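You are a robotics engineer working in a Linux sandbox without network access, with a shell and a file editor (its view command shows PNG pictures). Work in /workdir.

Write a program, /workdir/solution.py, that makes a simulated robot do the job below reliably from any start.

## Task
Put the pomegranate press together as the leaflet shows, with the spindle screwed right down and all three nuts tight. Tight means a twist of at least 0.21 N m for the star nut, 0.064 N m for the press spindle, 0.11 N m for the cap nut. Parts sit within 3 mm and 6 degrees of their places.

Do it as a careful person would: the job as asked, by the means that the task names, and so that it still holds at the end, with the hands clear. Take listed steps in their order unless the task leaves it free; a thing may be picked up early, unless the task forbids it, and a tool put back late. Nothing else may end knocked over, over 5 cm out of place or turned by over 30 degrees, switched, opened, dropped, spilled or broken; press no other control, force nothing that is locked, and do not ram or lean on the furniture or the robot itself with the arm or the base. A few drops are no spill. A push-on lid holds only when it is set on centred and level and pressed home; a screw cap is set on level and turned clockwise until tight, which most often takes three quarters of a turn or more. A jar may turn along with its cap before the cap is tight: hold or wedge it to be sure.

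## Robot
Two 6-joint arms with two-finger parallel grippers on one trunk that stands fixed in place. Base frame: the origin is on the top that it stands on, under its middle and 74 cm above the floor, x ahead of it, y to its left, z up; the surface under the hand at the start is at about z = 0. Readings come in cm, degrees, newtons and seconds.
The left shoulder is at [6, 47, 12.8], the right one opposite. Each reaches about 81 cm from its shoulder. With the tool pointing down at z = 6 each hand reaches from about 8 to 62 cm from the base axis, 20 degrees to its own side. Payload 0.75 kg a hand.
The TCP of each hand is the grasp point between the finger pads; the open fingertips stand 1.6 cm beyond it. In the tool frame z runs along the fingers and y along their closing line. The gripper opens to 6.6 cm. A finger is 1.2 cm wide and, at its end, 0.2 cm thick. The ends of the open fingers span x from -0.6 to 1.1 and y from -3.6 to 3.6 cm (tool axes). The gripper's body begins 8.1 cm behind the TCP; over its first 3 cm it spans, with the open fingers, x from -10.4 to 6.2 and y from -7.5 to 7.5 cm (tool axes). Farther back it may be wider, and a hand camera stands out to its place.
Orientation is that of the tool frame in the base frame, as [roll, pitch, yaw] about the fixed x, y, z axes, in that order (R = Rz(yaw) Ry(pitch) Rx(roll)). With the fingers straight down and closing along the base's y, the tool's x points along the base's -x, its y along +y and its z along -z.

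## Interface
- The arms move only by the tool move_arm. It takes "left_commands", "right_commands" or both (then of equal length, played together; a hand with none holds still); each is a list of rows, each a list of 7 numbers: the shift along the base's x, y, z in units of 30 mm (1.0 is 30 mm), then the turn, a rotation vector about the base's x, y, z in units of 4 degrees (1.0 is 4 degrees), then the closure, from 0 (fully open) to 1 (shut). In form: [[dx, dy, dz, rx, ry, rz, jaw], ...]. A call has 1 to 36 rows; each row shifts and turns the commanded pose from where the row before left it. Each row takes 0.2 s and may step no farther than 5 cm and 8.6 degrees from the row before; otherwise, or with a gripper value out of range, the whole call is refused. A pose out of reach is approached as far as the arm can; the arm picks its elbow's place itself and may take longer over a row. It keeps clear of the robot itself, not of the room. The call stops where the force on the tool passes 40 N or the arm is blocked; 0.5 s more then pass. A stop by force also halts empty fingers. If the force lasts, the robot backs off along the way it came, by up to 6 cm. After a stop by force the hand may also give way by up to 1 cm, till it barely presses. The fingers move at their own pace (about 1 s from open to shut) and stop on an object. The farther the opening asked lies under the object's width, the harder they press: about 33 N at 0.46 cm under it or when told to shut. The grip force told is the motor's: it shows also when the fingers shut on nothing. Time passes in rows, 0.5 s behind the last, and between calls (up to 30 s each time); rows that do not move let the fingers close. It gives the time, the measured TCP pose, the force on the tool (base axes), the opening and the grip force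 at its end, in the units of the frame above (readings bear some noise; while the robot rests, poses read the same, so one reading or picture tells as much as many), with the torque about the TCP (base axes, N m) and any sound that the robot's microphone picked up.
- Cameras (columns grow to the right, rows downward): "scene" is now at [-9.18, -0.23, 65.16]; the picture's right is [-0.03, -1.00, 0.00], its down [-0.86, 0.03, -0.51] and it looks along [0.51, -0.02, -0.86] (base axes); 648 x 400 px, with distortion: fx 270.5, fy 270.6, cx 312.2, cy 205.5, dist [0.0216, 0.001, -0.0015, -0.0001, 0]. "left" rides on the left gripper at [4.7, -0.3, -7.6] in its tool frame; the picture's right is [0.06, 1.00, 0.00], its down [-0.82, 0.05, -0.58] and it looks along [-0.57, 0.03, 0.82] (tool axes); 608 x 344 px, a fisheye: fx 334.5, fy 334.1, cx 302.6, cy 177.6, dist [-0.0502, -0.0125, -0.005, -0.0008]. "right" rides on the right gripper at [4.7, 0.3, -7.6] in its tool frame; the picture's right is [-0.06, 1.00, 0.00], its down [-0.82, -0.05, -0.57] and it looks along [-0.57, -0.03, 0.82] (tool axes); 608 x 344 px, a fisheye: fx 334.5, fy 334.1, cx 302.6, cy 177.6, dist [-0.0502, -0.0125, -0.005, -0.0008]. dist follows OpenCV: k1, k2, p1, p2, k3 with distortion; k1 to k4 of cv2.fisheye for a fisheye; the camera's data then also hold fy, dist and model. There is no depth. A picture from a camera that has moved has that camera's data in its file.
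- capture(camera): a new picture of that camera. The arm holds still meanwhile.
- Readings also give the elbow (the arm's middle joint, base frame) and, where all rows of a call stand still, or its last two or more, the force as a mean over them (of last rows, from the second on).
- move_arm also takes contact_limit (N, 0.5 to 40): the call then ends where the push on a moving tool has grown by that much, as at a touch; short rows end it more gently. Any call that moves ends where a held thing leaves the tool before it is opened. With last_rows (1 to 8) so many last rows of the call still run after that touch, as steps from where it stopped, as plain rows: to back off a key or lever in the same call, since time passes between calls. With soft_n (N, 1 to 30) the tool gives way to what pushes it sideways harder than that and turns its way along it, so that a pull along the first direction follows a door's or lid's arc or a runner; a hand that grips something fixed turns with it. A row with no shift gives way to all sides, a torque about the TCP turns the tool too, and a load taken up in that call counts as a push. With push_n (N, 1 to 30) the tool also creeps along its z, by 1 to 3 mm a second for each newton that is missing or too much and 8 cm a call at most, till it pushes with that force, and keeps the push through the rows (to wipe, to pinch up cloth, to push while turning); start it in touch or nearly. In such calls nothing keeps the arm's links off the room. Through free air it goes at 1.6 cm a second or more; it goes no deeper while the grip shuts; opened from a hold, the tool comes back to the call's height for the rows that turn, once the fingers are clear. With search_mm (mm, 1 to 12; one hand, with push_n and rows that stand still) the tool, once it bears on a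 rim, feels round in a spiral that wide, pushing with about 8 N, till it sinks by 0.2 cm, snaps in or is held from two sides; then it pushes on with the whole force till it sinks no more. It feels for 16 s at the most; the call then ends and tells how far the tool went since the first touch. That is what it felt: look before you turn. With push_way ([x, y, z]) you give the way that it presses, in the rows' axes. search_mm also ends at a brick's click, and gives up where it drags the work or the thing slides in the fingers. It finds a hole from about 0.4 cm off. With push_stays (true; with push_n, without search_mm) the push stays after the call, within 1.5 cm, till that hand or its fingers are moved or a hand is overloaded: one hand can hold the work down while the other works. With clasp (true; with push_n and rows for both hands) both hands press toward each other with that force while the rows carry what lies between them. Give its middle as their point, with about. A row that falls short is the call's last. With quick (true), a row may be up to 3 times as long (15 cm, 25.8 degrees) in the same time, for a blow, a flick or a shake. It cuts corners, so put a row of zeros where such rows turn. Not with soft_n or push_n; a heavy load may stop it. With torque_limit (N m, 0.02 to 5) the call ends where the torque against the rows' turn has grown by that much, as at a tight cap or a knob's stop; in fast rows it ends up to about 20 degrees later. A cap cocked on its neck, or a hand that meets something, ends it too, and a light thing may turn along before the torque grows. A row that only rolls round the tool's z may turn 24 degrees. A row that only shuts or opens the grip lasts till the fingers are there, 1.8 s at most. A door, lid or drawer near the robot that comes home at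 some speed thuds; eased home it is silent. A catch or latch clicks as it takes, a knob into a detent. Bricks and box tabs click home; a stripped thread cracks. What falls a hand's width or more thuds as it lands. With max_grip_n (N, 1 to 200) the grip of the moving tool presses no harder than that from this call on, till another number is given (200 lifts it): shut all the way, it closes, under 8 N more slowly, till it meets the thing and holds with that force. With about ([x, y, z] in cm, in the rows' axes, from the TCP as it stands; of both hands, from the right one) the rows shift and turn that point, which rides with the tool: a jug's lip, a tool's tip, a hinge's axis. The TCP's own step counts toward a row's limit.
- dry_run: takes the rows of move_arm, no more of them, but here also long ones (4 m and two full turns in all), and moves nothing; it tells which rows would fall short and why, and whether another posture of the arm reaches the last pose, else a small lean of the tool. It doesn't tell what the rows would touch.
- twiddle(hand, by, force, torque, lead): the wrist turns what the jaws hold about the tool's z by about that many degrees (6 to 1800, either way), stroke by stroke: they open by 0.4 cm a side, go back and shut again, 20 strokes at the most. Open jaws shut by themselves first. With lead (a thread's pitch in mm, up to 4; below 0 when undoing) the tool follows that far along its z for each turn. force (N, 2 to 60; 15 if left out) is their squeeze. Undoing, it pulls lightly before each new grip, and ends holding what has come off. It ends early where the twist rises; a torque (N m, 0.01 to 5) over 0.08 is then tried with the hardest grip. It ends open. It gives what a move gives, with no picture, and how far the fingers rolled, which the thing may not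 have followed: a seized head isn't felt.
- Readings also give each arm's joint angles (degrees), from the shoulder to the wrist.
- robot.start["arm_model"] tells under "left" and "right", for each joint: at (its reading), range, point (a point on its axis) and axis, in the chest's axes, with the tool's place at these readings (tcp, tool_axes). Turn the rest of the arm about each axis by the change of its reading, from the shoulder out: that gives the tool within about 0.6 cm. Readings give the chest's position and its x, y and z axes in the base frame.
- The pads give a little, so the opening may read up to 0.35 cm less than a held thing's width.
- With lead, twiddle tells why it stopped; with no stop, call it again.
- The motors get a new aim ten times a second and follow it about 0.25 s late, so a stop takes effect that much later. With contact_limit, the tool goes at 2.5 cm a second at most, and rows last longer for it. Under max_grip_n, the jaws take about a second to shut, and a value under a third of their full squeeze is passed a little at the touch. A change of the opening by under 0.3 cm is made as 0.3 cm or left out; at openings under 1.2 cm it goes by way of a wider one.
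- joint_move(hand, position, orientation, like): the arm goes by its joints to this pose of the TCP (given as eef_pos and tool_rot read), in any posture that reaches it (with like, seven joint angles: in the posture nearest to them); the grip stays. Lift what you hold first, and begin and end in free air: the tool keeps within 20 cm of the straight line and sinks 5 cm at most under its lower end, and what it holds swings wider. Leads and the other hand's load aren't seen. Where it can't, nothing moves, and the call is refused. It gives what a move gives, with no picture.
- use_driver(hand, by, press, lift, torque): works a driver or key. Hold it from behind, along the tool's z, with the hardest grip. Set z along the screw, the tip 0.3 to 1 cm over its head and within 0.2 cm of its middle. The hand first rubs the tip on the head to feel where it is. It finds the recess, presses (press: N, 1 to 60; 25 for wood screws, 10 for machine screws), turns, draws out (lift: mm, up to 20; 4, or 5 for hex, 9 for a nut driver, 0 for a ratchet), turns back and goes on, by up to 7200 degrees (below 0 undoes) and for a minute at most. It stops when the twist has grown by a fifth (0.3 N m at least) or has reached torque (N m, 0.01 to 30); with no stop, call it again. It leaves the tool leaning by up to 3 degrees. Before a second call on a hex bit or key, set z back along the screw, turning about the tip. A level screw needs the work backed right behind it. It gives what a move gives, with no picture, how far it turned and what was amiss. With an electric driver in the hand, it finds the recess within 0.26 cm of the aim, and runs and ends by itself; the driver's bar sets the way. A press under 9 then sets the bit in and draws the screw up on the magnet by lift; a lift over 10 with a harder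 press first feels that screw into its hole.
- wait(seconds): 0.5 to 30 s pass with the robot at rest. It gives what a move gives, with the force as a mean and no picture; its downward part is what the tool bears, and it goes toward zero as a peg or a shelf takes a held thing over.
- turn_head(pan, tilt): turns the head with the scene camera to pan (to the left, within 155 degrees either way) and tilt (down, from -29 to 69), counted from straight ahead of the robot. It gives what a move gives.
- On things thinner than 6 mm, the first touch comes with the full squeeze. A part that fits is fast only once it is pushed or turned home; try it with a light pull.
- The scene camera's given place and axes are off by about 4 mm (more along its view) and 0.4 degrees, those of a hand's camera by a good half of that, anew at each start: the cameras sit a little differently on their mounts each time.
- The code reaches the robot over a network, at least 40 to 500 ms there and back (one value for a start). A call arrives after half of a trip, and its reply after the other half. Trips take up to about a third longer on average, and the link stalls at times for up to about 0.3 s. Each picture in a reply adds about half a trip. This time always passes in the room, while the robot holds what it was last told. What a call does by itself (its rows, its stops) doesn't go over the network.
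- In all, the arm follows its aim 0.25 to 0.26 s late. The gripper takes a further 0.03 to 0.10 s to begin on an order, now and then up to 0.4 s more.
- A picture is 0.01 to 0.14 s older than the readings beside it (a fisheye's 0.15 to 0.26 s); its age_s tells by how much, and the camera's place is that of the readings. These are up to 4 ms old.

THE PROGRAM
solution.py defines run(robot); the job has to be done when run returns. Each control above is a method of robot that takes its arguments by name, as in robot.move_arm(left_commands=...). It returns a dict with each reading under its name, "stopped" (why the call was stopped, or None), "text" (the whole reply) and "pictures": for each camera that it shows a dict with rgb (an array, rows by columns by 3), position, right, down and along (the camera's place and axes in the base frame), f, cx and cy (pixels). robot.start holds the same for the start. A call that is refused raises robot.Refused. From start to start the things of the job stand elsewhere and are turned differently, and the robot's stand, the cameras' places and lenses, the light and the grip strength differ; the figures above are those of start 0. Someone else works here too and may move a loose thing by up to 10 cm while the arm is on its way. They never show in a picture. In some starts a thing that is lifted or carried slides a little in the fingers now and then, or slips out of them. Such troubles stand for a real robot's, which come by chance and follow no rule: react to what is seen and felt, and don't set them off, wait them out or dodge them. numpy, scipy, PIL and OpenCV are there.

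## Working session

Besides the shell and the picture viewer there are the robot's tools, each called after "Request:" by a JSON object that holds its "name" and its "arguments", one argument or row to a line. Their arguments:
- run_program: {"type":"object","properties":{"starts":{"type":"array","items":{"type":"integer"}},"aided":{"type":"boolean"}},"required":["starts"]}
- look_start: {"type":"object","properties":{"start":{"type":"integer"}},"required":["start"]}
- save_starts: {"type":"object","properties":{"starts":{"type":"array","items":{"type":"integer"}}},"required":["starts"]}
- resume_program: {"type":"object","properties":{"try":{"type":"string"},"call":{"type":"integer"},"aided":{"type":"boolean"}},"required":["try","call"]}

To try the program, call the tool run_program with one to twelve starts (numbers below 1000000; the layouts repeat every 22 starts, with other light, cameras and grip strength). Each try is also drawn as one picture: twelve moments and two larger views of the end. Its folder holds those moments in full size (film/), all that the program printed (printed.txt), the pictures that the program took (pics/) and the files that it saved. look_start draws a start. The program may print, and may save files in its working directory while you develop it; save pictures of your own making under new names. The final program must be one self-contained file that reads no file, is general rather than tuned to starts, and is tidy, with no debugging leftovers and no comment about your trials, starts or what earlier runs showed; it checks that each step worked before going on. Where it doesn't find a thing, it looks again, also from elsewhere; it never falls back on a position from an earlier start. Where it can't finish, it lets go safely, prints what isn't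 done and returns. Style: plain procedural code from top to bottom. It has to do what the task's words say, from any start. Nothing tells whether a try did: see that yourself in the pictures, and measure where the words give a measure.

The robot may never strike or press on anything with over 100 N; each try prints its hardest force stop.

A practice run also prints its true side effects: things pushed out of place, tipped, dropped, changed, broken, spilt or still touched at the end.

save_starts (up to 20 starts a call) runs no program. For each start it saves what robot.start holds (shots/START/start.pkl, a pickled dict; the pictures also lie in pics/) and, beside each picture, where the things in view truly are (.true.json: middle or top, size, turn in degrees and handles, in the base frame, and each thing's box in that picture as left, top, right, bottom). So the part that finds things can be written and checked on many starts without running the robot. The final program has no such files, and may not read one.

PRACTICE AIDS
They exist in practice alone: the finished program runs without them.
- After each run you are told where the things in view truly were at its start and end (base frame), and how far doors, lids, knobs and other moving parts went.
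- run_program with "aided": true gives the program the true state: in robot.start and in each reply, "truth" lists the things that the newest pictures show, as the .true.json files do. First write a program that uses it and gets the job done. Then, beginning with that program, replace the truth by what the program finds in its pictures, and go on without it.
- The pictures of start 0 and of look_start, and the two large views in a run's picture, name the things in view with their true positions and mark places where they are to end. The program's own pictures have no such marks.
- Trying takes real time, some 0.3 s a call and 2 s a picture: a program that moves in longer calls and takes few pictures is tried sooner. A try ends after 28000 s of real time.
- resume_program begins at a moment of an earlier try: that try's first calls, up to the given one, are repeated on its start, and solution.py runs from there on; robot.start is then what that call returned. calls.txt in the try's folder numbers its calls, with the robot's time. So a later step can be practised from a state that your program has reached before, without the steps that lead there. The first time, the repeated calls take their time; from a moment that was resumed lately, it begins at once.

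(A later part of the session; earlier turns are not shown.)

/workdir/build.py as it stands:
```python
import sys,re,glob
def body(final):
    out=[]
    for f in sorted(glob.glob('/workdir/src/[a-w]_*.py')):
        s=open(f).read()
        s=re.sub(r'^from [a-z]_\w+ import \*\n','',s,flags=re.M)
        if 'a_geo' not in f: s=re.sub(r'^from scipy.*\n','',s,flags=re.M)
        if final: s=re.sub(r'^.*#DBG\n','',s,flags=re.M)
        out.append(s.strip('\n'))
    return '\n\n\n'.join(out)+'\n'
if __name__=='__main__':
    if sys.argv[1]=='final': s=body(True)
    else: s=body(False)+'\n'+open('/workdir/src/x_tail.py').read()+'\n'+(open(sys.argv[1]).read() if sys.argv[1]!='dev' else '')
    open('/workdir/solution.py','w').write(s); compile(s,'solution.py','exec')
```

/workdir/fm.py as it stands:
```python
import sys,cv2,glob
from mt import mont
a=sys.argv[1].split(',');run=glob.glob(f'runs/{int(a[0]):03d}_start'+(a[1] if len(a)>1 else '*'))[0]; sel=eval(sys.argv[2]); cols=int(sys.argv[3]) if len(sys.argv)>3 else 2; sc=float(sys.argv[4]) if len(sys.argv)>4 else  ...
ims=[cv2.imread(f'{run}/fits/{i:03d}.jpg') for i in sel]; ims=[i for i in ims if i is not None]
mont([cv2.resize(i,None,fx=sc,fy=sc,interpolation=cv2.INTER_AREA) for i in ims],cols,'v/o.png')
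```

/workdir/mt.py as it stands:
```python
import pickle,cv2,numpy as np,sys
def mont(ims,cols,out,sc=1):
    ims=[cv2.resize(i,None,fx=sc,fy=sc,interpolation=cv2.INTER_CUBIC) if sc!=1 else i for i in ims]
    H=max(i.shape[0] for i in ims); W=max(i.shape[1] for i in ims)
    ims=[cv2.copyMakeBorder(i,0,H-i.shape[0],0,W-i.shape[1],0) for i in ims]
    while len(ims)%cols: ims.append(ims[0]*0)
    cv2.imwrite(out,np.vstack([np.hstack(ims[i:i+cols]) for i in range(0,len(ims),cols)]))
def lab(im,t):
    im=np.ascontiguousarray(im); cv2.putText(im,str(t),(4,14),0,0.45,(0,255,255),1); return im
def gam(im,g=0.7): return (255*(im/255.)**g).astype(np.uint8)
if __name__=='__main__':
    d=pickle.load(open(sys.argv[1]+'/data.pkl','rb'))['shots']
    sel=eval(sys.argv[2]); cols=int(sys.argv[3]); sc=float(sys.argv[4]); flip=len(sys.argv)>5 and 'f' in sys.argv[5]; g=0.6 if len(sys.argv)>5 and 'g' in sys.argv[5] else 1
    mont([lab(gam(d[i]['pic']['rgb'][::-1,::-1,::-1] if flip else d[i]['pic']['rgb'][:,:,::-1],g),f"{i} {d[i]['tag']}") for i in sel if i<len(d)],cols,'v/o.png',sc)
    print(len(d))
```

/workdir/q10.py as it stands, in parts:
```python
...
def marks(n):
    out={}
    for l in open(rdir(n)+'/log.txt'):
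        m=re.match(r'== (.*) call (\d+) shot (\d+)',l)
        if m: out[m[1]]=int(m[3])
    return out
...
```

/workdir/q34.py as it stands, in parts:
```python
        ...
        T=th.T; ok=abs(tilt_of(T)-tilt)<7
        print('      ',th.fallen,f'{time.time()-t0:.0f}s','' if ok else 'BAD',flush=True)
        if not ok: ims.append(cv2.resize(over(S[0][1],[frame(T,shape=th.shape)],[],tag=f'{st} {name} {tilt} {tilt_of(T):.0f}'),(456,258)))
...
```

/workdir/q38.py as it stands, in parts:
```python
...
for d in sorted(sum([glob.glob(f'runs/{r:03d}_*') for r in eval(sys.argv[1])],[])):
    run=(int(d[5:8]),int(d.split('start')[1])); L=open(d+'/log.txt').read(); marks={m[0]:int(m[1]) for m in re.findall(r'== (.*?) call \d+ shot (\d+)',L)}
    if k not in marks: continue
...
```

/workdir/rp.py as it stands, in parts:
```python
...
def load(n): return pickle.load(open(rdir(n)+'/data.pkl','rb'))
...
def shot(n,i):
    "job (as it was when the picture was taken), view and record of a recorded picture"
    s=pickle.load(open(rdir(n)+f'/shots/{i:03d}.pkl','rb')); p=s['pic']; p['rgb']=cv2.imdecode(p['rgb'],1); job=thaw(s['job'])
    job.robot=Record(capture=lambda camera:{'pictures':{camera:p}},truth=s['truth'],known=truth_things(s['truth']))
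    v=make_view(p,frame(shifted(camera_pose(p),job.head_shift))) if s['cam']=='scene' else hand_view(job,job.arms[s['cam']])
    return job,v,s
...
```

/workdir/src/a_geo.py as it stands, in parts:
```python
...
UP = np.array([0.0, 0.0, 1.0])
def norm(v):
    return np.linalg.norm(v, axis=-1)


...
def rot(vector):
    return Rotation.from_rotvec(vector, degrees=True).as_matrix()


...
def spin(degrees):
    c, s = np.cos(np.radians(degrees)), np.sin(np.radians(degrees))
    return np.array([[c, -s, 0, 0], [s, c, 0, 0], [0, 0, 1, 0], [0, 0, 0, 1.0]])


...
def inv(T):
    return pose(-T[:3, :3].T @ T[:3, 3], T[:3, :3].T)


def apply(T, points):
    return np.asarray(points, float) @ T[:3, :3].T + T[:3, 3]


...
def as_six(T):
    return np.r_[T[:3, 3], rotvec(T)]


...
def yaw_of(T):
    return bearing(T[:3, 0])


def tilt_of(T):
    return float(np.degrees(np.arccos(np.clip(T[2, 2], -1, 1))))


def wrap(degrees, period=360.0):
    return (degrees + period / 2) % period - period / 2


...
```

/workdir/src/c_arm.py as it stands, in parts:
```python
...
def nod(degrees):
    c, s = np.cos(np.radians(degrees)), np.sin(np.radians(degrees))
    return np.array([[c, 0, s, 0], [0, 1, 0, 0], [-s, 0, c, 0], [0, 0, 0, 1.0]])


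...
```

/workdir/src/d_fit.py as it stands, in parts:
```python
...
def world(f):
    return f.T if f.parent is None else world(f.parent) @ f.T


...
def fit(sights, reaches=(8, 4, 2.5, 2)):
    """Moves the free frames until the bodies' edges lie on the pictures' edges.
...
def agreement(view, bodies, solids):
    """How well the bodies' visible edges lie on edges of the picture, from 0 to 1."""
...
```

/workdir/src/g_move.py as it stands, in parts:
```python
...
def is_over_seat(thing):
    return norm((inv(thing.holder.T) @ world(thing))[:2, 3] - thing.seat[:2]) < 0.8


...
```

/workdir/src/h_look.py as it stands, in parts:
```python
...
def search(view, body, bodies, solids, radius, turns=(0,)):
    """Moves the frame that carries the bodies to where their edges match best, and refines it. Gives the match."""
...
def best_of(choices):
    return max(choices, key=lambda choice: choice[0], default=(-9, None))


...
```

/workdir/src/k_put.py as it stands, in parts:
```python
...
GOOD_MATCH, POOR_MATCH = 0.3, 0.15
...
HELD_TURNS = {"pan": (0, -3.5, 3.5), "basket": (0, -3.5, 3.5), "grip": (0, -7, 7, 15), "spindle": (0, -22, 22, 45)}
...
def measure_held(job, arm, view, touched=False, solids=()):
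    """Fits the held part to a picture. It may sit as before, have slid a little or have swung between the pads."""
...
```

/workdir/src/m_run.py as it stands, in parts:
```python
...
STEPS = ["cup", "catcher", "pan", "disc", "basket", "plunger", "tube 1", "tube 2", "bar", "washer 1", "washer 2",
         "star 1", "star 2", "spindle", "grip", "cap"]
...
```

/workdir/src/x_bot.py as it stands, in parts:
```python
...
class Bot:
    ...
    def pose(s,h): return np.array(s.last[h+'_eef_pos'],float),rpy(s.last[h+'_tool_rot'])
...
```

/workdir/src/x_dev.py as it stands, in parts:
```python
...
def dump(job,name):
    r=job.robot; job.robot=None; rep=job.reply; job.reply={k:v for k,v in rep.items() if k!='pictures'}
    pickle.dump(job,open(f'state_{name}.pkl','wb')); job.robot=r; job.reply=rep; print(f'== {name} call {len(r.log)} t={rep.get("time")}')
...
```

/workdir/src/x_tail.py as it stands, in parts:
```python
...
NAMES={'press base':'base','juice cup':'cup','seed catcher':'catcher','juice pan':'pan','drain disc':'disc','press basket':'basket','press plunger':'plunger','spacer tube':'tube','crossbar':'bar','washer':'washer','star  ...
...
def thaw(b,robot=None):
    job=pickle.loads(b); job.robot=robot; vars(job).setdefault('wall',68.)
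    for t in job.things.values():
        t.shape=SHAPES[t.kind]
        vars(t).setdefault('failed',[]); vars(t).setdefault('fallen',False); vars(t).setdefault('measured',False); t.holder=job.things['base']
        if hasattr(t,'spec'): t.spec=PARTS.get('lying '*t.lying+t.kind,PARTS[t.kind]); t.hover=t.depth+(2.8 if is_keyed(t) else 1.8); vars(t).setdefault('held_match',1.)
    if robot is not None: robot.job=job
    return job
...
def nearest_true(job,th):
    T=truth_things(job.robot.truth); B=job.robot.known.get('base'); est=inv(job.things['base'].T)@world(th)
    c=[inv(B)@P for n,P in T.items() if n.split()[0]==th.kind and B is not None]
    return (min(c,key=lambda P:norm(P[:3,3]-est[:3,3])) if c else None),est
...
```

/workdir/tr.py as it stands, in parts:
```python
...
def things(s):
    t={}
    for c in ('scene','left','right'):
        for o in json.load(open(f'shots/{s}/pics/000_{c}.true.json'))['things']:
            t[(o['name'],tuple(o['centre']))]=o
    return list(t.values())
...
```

```bash
cd /workdir; cat > q39.py <<'EOF'
import re,glob
for d in sorted(glob.glob('runs/03[0247]_*')):
    L=open(d+'/log.txt').read().split('\n'); marks=[(i,l) for i,l in enumerate(L) if l.startswith('==')]
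    for i,l in enumerate(L):
        m=re.match(r'\s+held (\S+) (\d+) \[(.*)\]',l)
        if m and L[i-1].startswith('  gap'):
            v=list(map(float,m[3].split()))
            if abs(v[2])>.28 or abs(v[0])>.2:
                name=next((x.split(' call')[0][3:] for j,x in marks if j>i),'?')
                lu=next((x for x in L[i:i+4] if 'line up' in x),''); et=next((x for x in L[i:i+5] if 'est-true' in x),'')
                print(d[5:],name,m[1],v,'| nod',lu.replace('[',' ').replace(']',' ').split()[-2:-1],re.sub(' +',' ',et[17:]))
EOF
python q39.py
```

```text
030_start134 plunger 0.35 [-0.01, -0.0, 0.3, 0.39, -0.15, 2.22] | nod ['-0.15'] [-0.17 0.02 0.18] tilt 0.3 1.0 yaw 
030_start134 spindle 0.35 [0.15, -0.0, -0.33, -1.16, 4.08, 0.72] | nod ['4.08'] [ 0.04 -0.36 -0.18] tilt 0.8 4.0 yaw 
030_start138 pan 0.26 [0.19, -0.0, 0.54, 0.2, -0.89, 0.92] | nod ['-0.89'] [-0.12 0. -0.47] tilt 0.3 3.0 yaw -0.8
030_start139 pan 0.21 [0.2, -0.02, 0.52, -0.35, -0.37, -0.01] | nod ['-0.37'] [-0.17 0.03 -0.36] tilt 0.2 3.0 yaw -0.9
032_start165 pan 0.29 [0.01, -0.01, -0.53, 0.54, -0.67, 0.54] | nod ['-160.67'] [ 0.19 -0.11 -0.17] tilt 0.4 3.0 yaw -0.7
032_start166 pan 0.23 [-0.02, 0.04, -0.54, -0.28, -0.21, -0.53] | nod ['-160.51'] [ 0.04 0.09 -0.26] tilt 0.2 3.0 yaw 1.0
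032_start166 basket 0.44 [0.0, 0.03, -0.38, -0.09, -0.15, -3.24] | nod ['179.68'] [ 0.09 -0.02 0.06] tilt 0.1 0.0 yaw 
032_start166 bar 0.6 [0.04, -0.01, -0.49, 0.03, 0.52, -0.04] | nod ['-179.76'] [ 0. -0.22 0.12] tilt 0.8 1.0 yaw 0.9
032_start167 basket 0.32 [0.01, 0.03, -0.71, -1.14, 0.66, 0.54] | nod ['-149.54'] [-0.08 -0.02 -0.14] tilt 0.3 2.0 yaw 
032_start167 plunger 0.35 [-0.1, 0.01, -1.03, 0.21, 0.18, -0.45] | nod [] 
032_start167 tube 1 0.33 [0.04, -0.0, -0.3, 0.01, -0.13, -1.82] | nod ['-169.98'] [-0.11 0.12 -0.03] tilt 0.3 1.0 yaw 
032_start168 plunger 0.37 [-0.44, 0.0, 0.14, -0.08, -1.81, -0.51] | nod ['-151.98'] [0.02 0.11 0.09] tilt 1.0 3.0 yaw 
032_start169 plunger 0.32 [-0.07, 0.03, -1.02, 0.26, 0.13, 0.67] | nod [] 
032_start169 washer 2 0.39 [-0.07, -0.01, -0.33, 0.01, -0.04, 0.43] | nod ['179.84'] [-0.06 -0.02 -0.21] tilt 0.6 0.0 yaw 
032_start170 basket 0.47 [-0.03, 0.02, 0.31, -0.19, -0.75, 2.06] | nod ['-170.61'] [ 0.19 -0.05 0.04] tilt 0.2 0.0 yaw 
032_start170 bar 0.63 [0.01, -0.0, -0.33, -0.01, 0.16, -0.15] | nod ['-179.86'] [-0.03 0.05 -0.06] tilt 0.4 0.0 yaw -0.0
032_start171 disc 0.31 [-0.01, -0.01, -0.31, -0.08, 0.04, -0.17] | nod ['179.88'] [0.01 0.1 0.02] tilt 0.6 1.0 yaw 
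032_start173 catcher 0.34 [0.09, -0.03, -0.43, 0.04, 0.15, -2.15] | nod ['-179.85'] [ 0.02 -0.22 -0.16] tilt 0.5 3.0 yaw 
034_start199 disc 0.29 [0.05, -0.01, -0.55, -0.23, 0.07, -0.22] | nod [] 
034_start201 pan 0.31 [0.03, 0.06, -0.51, -0.03, -0.5, 1.65] | nod ['-160.51'] [ 0.12 -0.1 -0.34] tilt 0.8 3.0 yaw 0.0
034_start203 pan 0.45 [-0.02, -0.03, -0.4, -0.27, 2.28, -3.19] | nod [] 
034_start203 grip 0.37 [-0.0, -0.0, -0.33, -0.06, 0.09, -2.83] | nod ['-179.85'] [-0.06 0. -0.02] tilt 0.2 1.0 yaw 
034_start205 pan 0.27 [0.01, 0.05, -0.5, 0.14, -0.35, 1.46] | nod ['-160.48'] [-0.08 0.02 -0.37] tilt 0.5 2.0 yaw -1.0
034_start207 ? 0.47 [-0.07, -0.11, -0.4, 0.04, -3.24, 1.09] | nod ['176.78'] 
034_start211 pan 0.27 [0.04, 0.01, -0.3, 0.23, -2.27, -2.74] | nod ['-162.53'] [ 0.01 -0.02 -0.07] tilt 0.2 1.0 yaw 1.0
034_start214 washer 2 0.27 [0.02, 0.01, 0.32, -0.01, -0.01, -0.71] | nod ['179.9'] [ 0.13 -0.07 0.23] tilt 0.2 0.0 yaw 
037_start222 basket 0.46 [-0.01, 0.03, -0.53, -0.59, 2.84, -0.67] | nod ['-177.13'] [-0. -0.01 0.01] tilt 0.4 0.0 yaw 
037_start223 pan 0.28 [0.01, 0.02, -0.58, -0.2, -0.72, 2.03] | nod ['-160.92'] [ 0.13 -0.08 -0.35] tilt 0.9 3.0 yaw -0.2
037_start224 pan 0.34 [0.03, -0.04, -0.46, -0.15, 1.84, -3.52] | nod [] 
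037_start224 pan 0.29 [0.01, -0.02, -0.3, 0.98, 0.3, -0.72] | nod ['-159.56'] [0.01 0. 0.06] tilt 2.3 3.0 yaw 1.9
037_start224 grip 0.39 [-0.03, -0.01, -0.51, -0.11, 0.02, -2.38] | nod ['-179.83'] [ 0.21 -0.07 0.2 ] tilt 0.2 0.0 yaw 
037_start225 pan 0.22 [-0.03, -0.03, -0.92, -0.3, 0.19, 0.61] | nod ['-159.96'] [-0.08 -0.08 -0.53] tilt 2.3 5.0 yaw 5.4
037_start226 pan 0.34 [0.07, 0.04, -0.48, -0.29, -0.29, 1.11] | nod ['-160.46'] [ 0.1 -0.15 -0.19] tilt 0.3 2.0 yaw 0.1
037_start227 pan 0.28 [0.01, -0.01, -0.57, 0.55, -0.73, 1.12] | nod ['-160.61'] [ 0.08 0.01 -0.35] tilt 0.5 2.0 yaw -1.0
037_start227 washer 2 0.32 [0.02, -0.01, -0.58, 0.0, 0.01, -0.38] | nod ['179.83'] [-0.03 0.29 -0.65] tilt 0.0 0.0 yaw 
```

```bash
cd /workdir; cat > q40.py <<'EOF'
exec(open('rp.py').read())
import io,contextlib,os,time
def draw(*a): pass
if len(sys.argv)>3: exec(open(sys.argv[3]).read())
k=sys.argv[2]; R=[]
C='v/pan_cases.pkl' if k=='pan' else f'v/{k}_cases.pkl'
if not os.path.exists(C):
    cases=[]
    for d in sorted(glob.glob('runs/03[0247]_*')):
        run=(int(d[5:8]),int(d.split('start')[1])); L=open(d+'/log.txt').read(); marks={m[0]:int(m[1]) for m in re.findall(r'== (.*?) call \d+ shot (\d+)',L)}
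        if k not in marks: continue
        held=[]
        for i in range(marks[STEPS[STEPS.index(k)-1]],marks[k]):
            s=pickle.load(open(d+f'/shots/{i:03d}.pkl','rb')); job=thaw(s['job']); arm=job.arms['right']; th=job.things[k]
            if arm.load is th and s['cam']=='right' and is_over_seat(th): held.append((i,world(th)[2,3]))
        first=held[0][0]; second=next(i for i,z in held[1:] if z<held[0][1]-1)
        cases.append((run,first,second))
    pickle.dump(cases,open(C,'wb'))
for run,a,b in pickle.load(open(C,'rb'))[eval(sys.argv[1])]:
    t0=time.time()
    with contextlib.redirect_stdout(io.StringIO()):
        job,v,s=shot(run,a); arm=job.arms['right']; m1=measure_held(job,arm,v); H=arm.load.parent.T
        job,v,s=shot(run,b); arm=job.arms['right']; th=arm.load; th.parent.T=H; m2=measure_held(job,arm,v)
    P,est=nearest_true(job,th)
    if P is None: continue
    o=[o for o in s['truth'] if NAMES.get(o['name'])==th.kind][0]; B=job.robot.known['base']
    mid=apply(est,(0,-1.58 if k=='pan' else 0,th.shape.corners[:,2].max()/2))-apply(inv(B),o['centre'])
    r=[*mid,tilt_of(est)-o['tilt'],wrap(yaw_of(est)-yaw_of(P),180)]; R.append(r)
    if abs(r[2])>.25 or abs(r[3])>1.8 or abs(r[4])>1.8 or norm(r[:2])>.25: print(run,round(m1,2),round(m2,2),np.array(r),o['tilt'],f'{time.time()-t0:.0f}s',flush=True)
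print(len(R),'rms',np.sqrt(np.mean(np.square(R),0)))
EOF
OMP_NUM_THREADS=1 python q40.py 'slice(None)' pan
```

```text
(30, 132) 0.38 0.4 [-0.22 -0.2   0.12 -0.44 -0.8 ] 1 1s
(30, 134) 0.28 0.27 [ 0.28 -0.21  0.26 -0.51 -0.7 ] 1 1s
(32, 165) 0.29 0.26 [-0.   -0.   -0.08 -2.6  -0.6 ] 3 1s
(32, 166) 0.23 0.24 [ 0.01  0.1  -0.16 -2.7   0.92] 3 2s
(32, 175) 0.3 0.36 [ 0.21 -0.17 -0.01 -0.84 -0.19] 2 1s
(34, 201) 0.31 0.3 [ 0.12 -0.1  -0.28 -2.18  0.05] 3 1s
(34, 205) 0.27 0.27 [-0.1   0.01 -0.33 -1.44 -0.94] 2 1s
(37, 223) 0.28 0.27 [ 0.13 -0.09 -0.3  -2.02 -0.17] 3 1s
(37, 224) 0.28 0.3 [ 0.06 -0.    0.09 -0.69  1.8 ] 3 1s
(37, 225) 0.22 0.25 [ 0.07 -0.09 -0.33 -2.64  5.39] 5 2s
(37, 227) 0.28 0.3 [ 0.05  0.01 -0.3  -1.53 -0.97] 2 1s
46 rms [0.1  0.12 0.15 1.14 1.12]
```

```bash
cd /workdir; cat > v/mh.py <<'EOF'
def measure_held(job, arm, view, touched=False, solids=()):
    """Fits the held part to a picture. It may sit as before, have slid a little or have swung between the pads."""
    thing, hold, solids = arm.load, arm.load.parent, list(solids)
    start, found, swings, flips = hold.T, [], thing.spec.width < 1, touched and thing.kind == "washer"
    spread = np.array((0.15, 0.12, 0.2, 2, 3, 5) if swings else (0.12, 0.08, 0.2, 1, 3 if flips else 0.7, 20))
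    turns = HELD_TURNS.get(thing.kind, (0,))

    def weigh(weight, T, turns):
        for turn, (reaches, leeway) in itertools.product(turns, (((2, 2), 0.15), ((6, 3, 2), 0.5))):
            hold.prior, hold.T, hold.sigma = T @ spin(turn), T @ spin(turn), spread * leeway
            fit([(view, [thing], solids)], reaches)
            match = agreement(view, [thing], solids)
            found.append((match * weight * np.exp(-norm(as_six(inv(T) @ hold.T) / spread) ** 2 / 16), match, hold.T))

    guesses = [(1, start)]
    guesses += [(DW, start @ pose(R=rot((-np.sign(thing.T[1, 3]) * droop, 0, 0)))) for droop in DR if swings]
    guesses += [(0.8, start @ pose(UP * slid)) for slid in (-0.3, -0.6, -0.9, 0.3, 0.6, 0.9)]
    nods = range(-60, 61, 10) if flips else (4, -4, 9, -9, 15, -15) * (swings or touched)
    guesses += [(0.85 if flips else 0.75, start @ nod(swing)) for swing in nods]
    for weight, T in guesses:
        weigh(weight, T, turns)
        if best_of(found)[1] > 0.85 * max(thing.held_match, GOOD_MATCH) and not flips:
            break
    for swing in (0, -12, 12, -25, 25):
        if best_of(found)[1] < 0.24:
            hold.prior, hold.T, hold.sigma = start @ nod(swing), start @ nod(swing), np.array((0.4, 0.1, 0.4, 3, 3, 8))
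            match = search(view, hold, [thing], solids, 1.0, turns)
            found.append((match * (0.5 if swing else 0.65), match, hold.T))
    if thing.kind == "pan":
        worth, match, T = best_of(found)
        for turn in (-9, -6, -3, 3, 6, 9):
            weigh(TW * worth / max(match, 0.01), T @ thing.T @ spin(turn) @ inv(thing.T), (0,))
    _, match, hold.T = best_of(found)
    hold.sigma = np.zeros(6)
    return match
EOF
for p in "DW,DR,TW=0.95,(2.5,5),0.96" "DW,DR,TW=1,(2,4,6),1"; do (echo "$p"; cat v/mh.py) > "v/mh_$RANDOM.py"; done; ls v/mh_*; for f in v/mh_*.py; do (OMP_NUM_THREADS=1 python q40.py 'slice(None)' pan $f > $f.txt 2>&1 &) ; done; sleep 170; for f in v/mh_*.py; do head -1 $f; cat $f.txt; done; rm v/mh_*
```

```text
v/mh_24182.py
v/mh_24237.py
DW,DR,TW=0.95,(2.5,5),0.96
(30, 132) 0.38 0.4 [-0.22 -0.2   0.12 -0.44 -0.8 ] 1 2s
(30, 134) 0.31 0.3 [ 0.32 -0.22  0.25 -0.04  1.56] 1 2s
46 rms [0.1  0.11 0.12 0.53 0.77]
DW,DR,TW=1,(2,4,6),1
(30, 132) 0.38 0.4 [-0.22 -0.2   0.12 -0.44 -0.8 ] 1 2s
(30, 134) 0.31 0.3 [ 0.32 -0.22  0.25 -0.04  1.56] 1 2s
(32, 174) 0.35 0.36 [ 0.15 -0.13 -0.01  0.8   3.53] 1 2s
(34, 205) 0.31 0.35 [-0.02 -0.12  0.02  0.22 -2.33] 2 2s
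(37, 225) 0.25 0.32 [ 0.27 -0.01  0.24  1.42  9.34] 5 3s
46 rms [0.11 0.11 0.12 0.6  1.68]
```

```bash
cd /workdir; ls runs/037_start225/fits | tr '\n' ' ' | cut -c1-400; python fm.py 37,225 '[43,45,46,48,76,78]' 2 0.75
```

```text
004.jpg 005.jpg 006.jpg 007.jpg 008.jpg 009.jpg 010.jpg 011.jpg 013.jpg 014.jpg 015.jpg 016.jpg 017.jpg 018.jpg 019.jpg 020.jpg 021.jpg 022.jpg 023.jpg 024.jpg 025.jpg 026.jpg 027.jpg 028.jpg 032.jpg 033.jpg 034.jpg 035.jpg 036.jpg 037.jpg 038.jpg 039.jpg 040.jpg 041.jpg 042.jpg 043.jpg 044.jpg 045.jpg 046.jpg 047.jpg 048.jpg 049.jpg 050.jpg 051.jpg 052.jpg 053.jpg 054.jpg 055.jpg 056.jpg 057.jpg 
```

View /workdir/v/o.png

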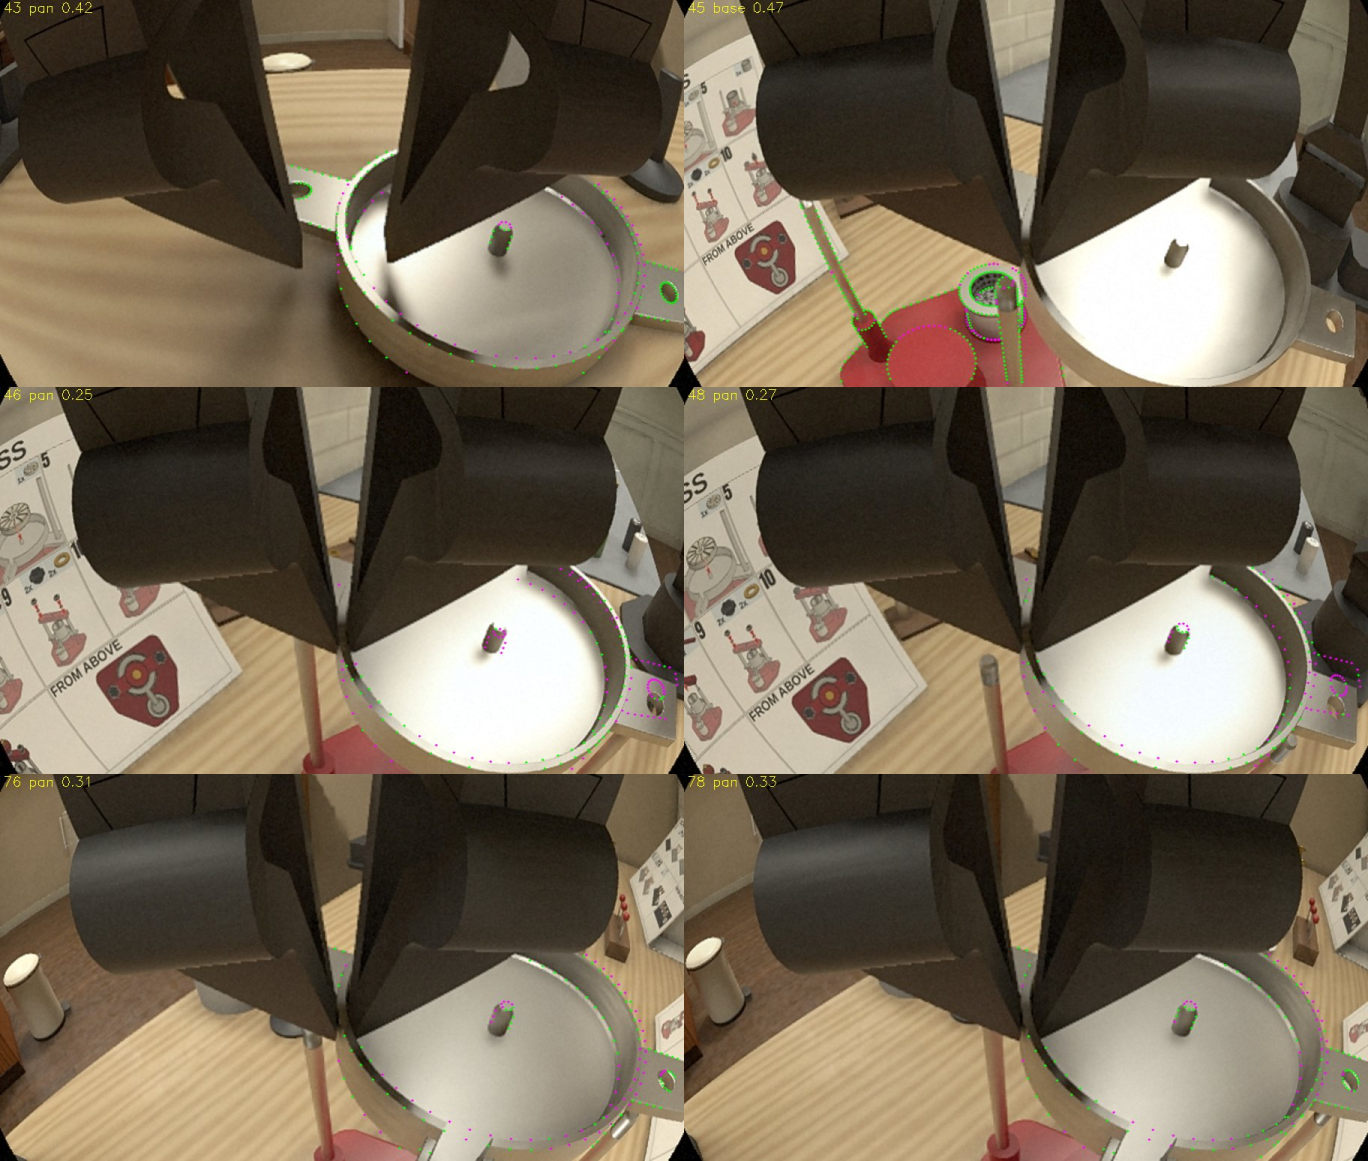

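```bash
cd /workdir; sed -n '/^def visible_edges/,$p' src/d_fit.py
```

```text
def visible_edges(view, body, solids):
    """The edges of a body that this view shows: own points, pixels and normals in the picture.

    Where the view has a focus, edges count the less the farther they are from it."""
    T = world(body)
    points, tangents = edges_seen_from(body.shape, apply(inv(T), world(view.camera)[:3, 3]))
    placed = apply(T, points)
    pixels = pixels_of(view, placed)
    along = pixels_of(view, placed + 0.01 * tangents @ T[:3, :3].T) - pixels
    scale = view.lens.f[0] / norm(placed - world(view.camera)[:3, 3])
    keep = in_picture(view.lens, pixels) & (norm(along) > 0.0015 * scale)
    if view.mask is not None:
        keep &= sample(view.mask, pixels) < 0.05
    if view.focus is not None:
        keep &= (np.arange(len(points)) * 0.618 % 1) * norm(placed - view.focus) ** 2 < FOCUS_RANGE ** 2
    index = np.flatnonzero(keep)
    index = index[unhidden(view, placed[index], solids)]
    return Record(view=view, body=body, index=index, points=points[index], pixels=pixels[index],
                  normals=unit(along[index])[:, ::-1] * (1, -1))


def edge_profiles(edges, reach):
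    """Strength of the change in colour across each edge, at half-pixel steps along its normal."""
    steps = np.arange(-reach - 1, reach + 1.01, 0.5)
    n = edges.normals[:, None, None]
    grid = (edges.pixels[:, None, None] + n * steps[:, None, None]
            + n[..., ::-1] * (1, -1) * np.array([-1.2, 0, 1.2])[:, None])
    light = sample(edges.view.light, grid).mean(2)
    level = cv2.GaussianBlur(light, (41, 1), 7)[:, 1:-2] if reach > 4 else light.mean(1, keepdims=True)
    strength = norm((light[:, 3:] - light[:, :-3]) * level ** (0.5 / GAMMA - 1)) * 3.3 / GAMMA
    if edges.view.mask is not None:
        strength *= sample(edges.view.mask, grid[:, 1:-2, 1]) < 0.3
    return steps[:-3] + 0.75, strength


def find_edges(edges, reach):
    """Keeps the three best places along each normal where the picture has an edge."""
    steps, s = edge_profiles(edges, reach)
    left, mid, right = s[:, :-2], s[:, 1:-1], s[:, 2:]
    peaks = np.where((mid > left) & (mid >= right), mid, 0)
    order = np.argsort(-peaks * np.exp(-0.5 * (steps[1:-1] / reach) ** 2), axis=1)[:, :3]
    offset = steps[1:-1] + 0.25 * (right - left) / np.maximum(2 * mid - left - right, 1e-3)
    edges.offsets = np.take_along_axis(offset, order, 1)
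    strength = np.take_along_axis(peaks, order, 1)
    edges.trust = np.clip((strength - 1.5) / (strength + 7.0), 0, 1)


def edge_errors(edges, tolerance):
    """Distance of each model edge from the picture's edges (pixels), its weight and its gradient."""
    placed = apply(world(edges.body), edges.points)
    probes = pixels_of(edges.view, placed + 0.01 * np.r_[np.zeros((1, 3)), np.eye(3)][:, None])
    across = ((probes - edges.pixels) * edges.normals).sum(-1)
    errors = across[0][:, None] - edges.offsets
    weights = edges.trust / (1 + (errors / tolerance) ** 2) ** 2
    best = weights.argmax(1)[:, None]
    return (placed, np.take_along_axis(errors, best, 1)[:, 0], np.take_along_axis(weights, best, 1)[:, 0],
            (across[1:] - across[0]).T / 0.01)


def edge_jacobian(edges, placed, gradient, free):
    J = np.zeros((len(placed), 6 * len(free)))
    for k, f in enumerate(free):
        sign = any(f is g for g in chain(edges.body)) - any(f is g for g in chain(edges.view.camera))
        if sign:
            T = world(f)
            J[:, 6 * k:6 * k + 3] = sign * gradient @ T[:3, :3]
            J[:, 6 * k + 3:6 * k + 6] = sign * np.radians(np.cross(placed - T[:3, 3], gradient) @ T[:3, :3])
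    return J


def fit(sights, reaches=(8, 4, 2.5, 2)):
    """Moves the free frames until the bodies' edges lie on the pictures' edges.

    sights is a list of (view, bodies to match, other solids that may hide them).
    """
    free = []
    for view, bodies, _ in sights:
        for f in chain(view.camera) + [g for body in bodies for g in chain(body)]:
            if f.sigma.any() and not any(f is g for g in free):
                free.append(f)
    sigma = np.maximum(np.concatenate([f.sigma for f in free]), 1e-5)
    for reach in reaches:
        found = [visible_edges(view, body, bodies + others) for view, bodies, others in sights for body in bodies]
        found = [edges for edges in found if len(edges.index)]
        for edges in found:
            find_edges(edges, reach)
        for tolerance in reach * np.array([0.7, 0.5, 0.4]):
            H = np.diag(sigma ** -2.0)
            pull = H @ np.concatenate([as_six(inv(f.prior) @ f.T) for f in free])
            for edges in found:
                placed, errors, weights, gradient = edge_errors(edges, tolerance)
                J = edge_jacobian(edges, placed, gradient, free)
                weighted = J.T * weights / tolerance ** 2
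                H += weighted @ J
                pull += weighted @ errors
            for f, step in zip(free, np.linalg.solve(H, -pull).reshape(-1, 6)):
                f.T = f.T @ from_six(step)
    covariance = np.linalg.inv(H)
    for k, f in enumerate(free):
        f.covariance = covariance[6 * k:6 * k + 6, 6 * k:6 * k + 6]


def agreement(view, bodies, solids):
    """How well the bodies' visible edges lie on edges of the picture, from 0 to 1."""
    weights = [np.zeros(3)]
    for body in bodies:
        edges = visible_edges(view, body, bodies + solids)
        if len(edges.index):
            find_edges(edges, 2)
            weights.append(edge_errors(edges, 1.5)[2])
    return float(np.concatenate(weights).mean())
```

```bash
cd /workdir && cp -r src old/src_037 && wc -l src/*.py && cat src/m_run.py
```

```text
   148 src/a_geo.py
   117 src/b_solid.py
    66 src/c_arm.py
   154 src/d_fit.py
   167 src/e_parts.py
   157 src/f_room.py
   228 src/g_move.py
   161 src/h_look.py
   472 src/i_find.py
   213 src/j_take.py
   388 src/k_put.py
   167 src/l_move.py
   194 src/m_run.py
    89 src/x_bot.py
    93 src/x_cal.py
    12 src/x_cam.py
    46 src/x_dev.py
    33 src/x_kin.py
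    97 src/x_tail.py
    33 src/x_view.py
  3035 total
from l_move import *
# ---------------------------------------------------------------- the job

STEPS = ["cup", "catcher", "pan", "disc", "basket", "plunger", "tube 1", "tube 2", "bar", "washer 1", "washer 2",
         "star 1", "star 2", "spindle", "grip", "cap"]


def new_thing(name, holder):
    kind = name.split()[0]
    thing = frame(flat(100, 0), shape=SHAPES[kind])
    vars(thing).update(name=name, kind=kind, number=int(name.endswith("2")), holder=holder, seen=False, measured=False,
                       racked=kind in ("tube", "washer"), fallen=False, not_at=[], failed=[], done=False)
    return thing


def new_job(robot):
    base = new_thing("base", None)
    things = {"base": base, **{name: new_thing(name, base) for name in ["leaflet", "rack"] + STEPS}}
    return Record(robot=robot, reply=robot.start, arms={side: new_arm(robot.start, side) for side in SHOULDER},
                  things=things, clutter=[(35, 0, 70, ROD_TOP)], head_shift=np.zeros(3), edge=0.0, wall=66.0)


def look_round(job):
    """Takes both arms out of the way and finds what is on the table."""
    for arm in job.arms.values():
        park(job, arm)
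    for pan in (-30, 20, 0):
        if pan == 0 or not all(job.things[kind].seen for kind in LARGE):
            survey(job, head_view(job, pan))
    print('  survey', job.scores, [name for name, thing in job.things.items() if not thing.seen])  #DBG


def align_head(job, first):
    """Corrects the head's camera, which saw the base at this pose, by the arm's measure of it. Gives a new view."""
    base = job.things["base"]
    park(job, job.arms["right"])
    view, measured, base.T = head_view(job), base.T, first
    follow_base(job, view, 11, range(-24, 25, 6))
    print('  head again', (base.T - first)[:2, 3], (measured - base.T)[:2, 3])  #DBG
    if norm((base.T - first)[:2, 3]) > 1:
        raise Trouble("the base has been moved")
    shift, base.T = (measured - base.T)[:3, 3] * (1, 1, 0), measured
    job.head_shift += shift
    for other in [view.camera] + [thing for thing in job.things.values() if thing is not base and thing.seen]:
        other.T = shifted(other.T, shift)
    return view


def get_ready(job):
    """Finds everything, and calibrates the right arm and the head's camera on the base."""
    base, right = job.things["base"], job.arms["right"]
    for arm in job.arms.values():
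        if not arm.aim_known:
            regain_aim(job, arm)
        park(job, arm)
    survey(job, head_view(job))
    if not all(job.things[kind].seen for kind in ("base", "leaflet", "rack")):
        look_round(job)
    if not base.seen:
        raise Trouble("the base is not to be seen")
    print('  survey', job.scores, [name for name, thing in job.things.items() if not thing.seen])  #DBG
    calibrate_mount(job, right)
    first = base.T
    calibrate_arm(job, right, base, 7)
    view = align_head(job, first)
    sweep(job, [job.things[name] for name in STEPS], 5)
    park(job, job.arms["left"])
    map_clutter(job, view)


def find(job, thing):
    """Looks for a part that has not been seen yet, or was not where it had been."""
    if thing.kind != "spindle":
        look_round(job)
    sweep(job, [thing], 28)
    if not thing.seen:
        thing.not_at.clear()
        raise Trouble(f"the {thing.name} is not to be found")
    look_round(job)


def move_aside(job, thing, score):
    """Takes the part to a place on the table where the right hand gets a better hold of it, if there is one."""
    right, left = job.arms["right"], job.arms["left"]
    park(job, right)
    giver = left if thing.T[1, 3] > -10 else right
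    if not giver.calibrated:
        calibrate_mount(job, giver)
        base, place = thing.holder, thing.holder.T
        plain = not (thing.lying or thing.fallen or thing.kind == "washer") and thing.T[2, 3] < 0.5
        calibrate_arm(job, giver, thing if plain else base, 5)
        base.T = place
    holds = [thing.spec] + [BY_THE_SHAFT] * (thing.kind == "spindle")
    better, way = best_of([choose_handover(job, giver, thing, spec) for spec in holds])
    print('  handover', giver.side, round(better, 2), way and (way[0].width, way[2][:2, 3]))  #DBG
    if better > max(score, 0):
        spec, T, place = way
        take(job, giver, thing, spec, T)
        set_down(job, giver, place)
        set_goal(thing)
        park(job, left)


def fetch(job, arm, thing):
    """Gets the part into the hand, so that it can be put on its seat."""
    if not thing.seen:
        find(job, thing)
    if thing.fallen:
        examine(job, thing)
    set_goal(thing)
    job.clutter = [post for post in job.clutter if norm(post[:2] - middle_of(thing.shape, thing.T)[:2]) > 5]
    score, T = choose_grasp(job, arm, thing, thing.T)
    print('  grasp', round(score, 2))  #DBG
    if score < 0.6:
        move_aside(job, thing, score)
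        score, T = choose_grasp(job, arm, thing, thing.T)
    if score <= 0:
        raise Trouble(f"the {thing.name} can't be taken")
    take(job, arm, thing, thing.spec, T)


def take_off(job, arm, thing):
    """Takes a part that is in the way off the base again, and stands it on the table."""
    thing.T, thing.parent, thing.measured, thing.done = world(thing), None, True, False
    fetch(job, arm, thing)
    free_hands(job)


def fit_part(job, thing):
    """Goes on with a part from wherever it is now: on the table, in the hand or on its seat."""
    arm, catcher, pan = job.arms["right"], job.things["catcher"], job.things["pan"]
    if arm.load is None:
        draw_base_near(job, arm, 0.7 if job.things["tube 1"].done else 0 if thing.name == "tube 1" else 6)
    if is_loose(thing):
        if thing is catcher and pan.seen and world(pan)[2, 3] > 3:
            take_off(job, arm, pan)
        fetch(job, arm, thing)
    if arm.load is thing:
        put_on(job, arm)
    check_seated(job, arm, thing)
    if thing is pan and catcher.done:
        check_seated(job, arm, catcher)
    if thing.kind in THREADS:
        screw_down(job, arm, thing)
    thing.done = True


def free_hands(job):
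    """Stands whatever is still held on the table, and takes the hands away."""
    for arm in job.arms.values():
        if arm.load is not None:
            rise(job, arm, 3)
            for place in table_places(job, arm.load, [arm]):
                score, place = put_choice(job, arm, arm.load, inv(in_hand(arm)), place)
                if score > 1:
                    set_down(job, arm, place)
                    break
        elif arm.jaw == 1:
            set_gap(job, arm, min(arm.gap + 1.2, FULL_GAP))
        if clearance(surroundings(job, arm), hand_pose(arm)) < 0.5:
            rise(job, arm, 3.5)
        park(job, arm)


def keep_trying(job, step, *arguments):
    """Does a step, and after trouble begins it afresh. False if it does not work."""
    for attempt in range(8):
        try:
            if attempt:
                free_hands(job)
                look_round(job)
            step(job, *arguments)
            return True
        except Trouble as trouble:
            print(f"Trouble: {trouble}.")
            debug_trouble(job, *arguments)  #DBG
    return False


def left_over(job):
    return [name for name in STEPS if not job.things[name].done]


def run(robot):
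    job = new_job(robot)
    if keep_trying(job, get_ready):
        mark(job, 'ready')  #DBG
        for _ in range(len(STEPS) + 6):
            step = left_over(job)[:1]  #DBG
            if not left_over(job) or not keep_trying(job, fit_part, job.things[left_over(job)[0]]):
                break
            mark(job, step[0])  #DBG
    keep_trying(job, free_hands)
    print("Not fitted: " + ", ".join(left_over(job)) + "." if left_over(job) else "The press is put together.")
```

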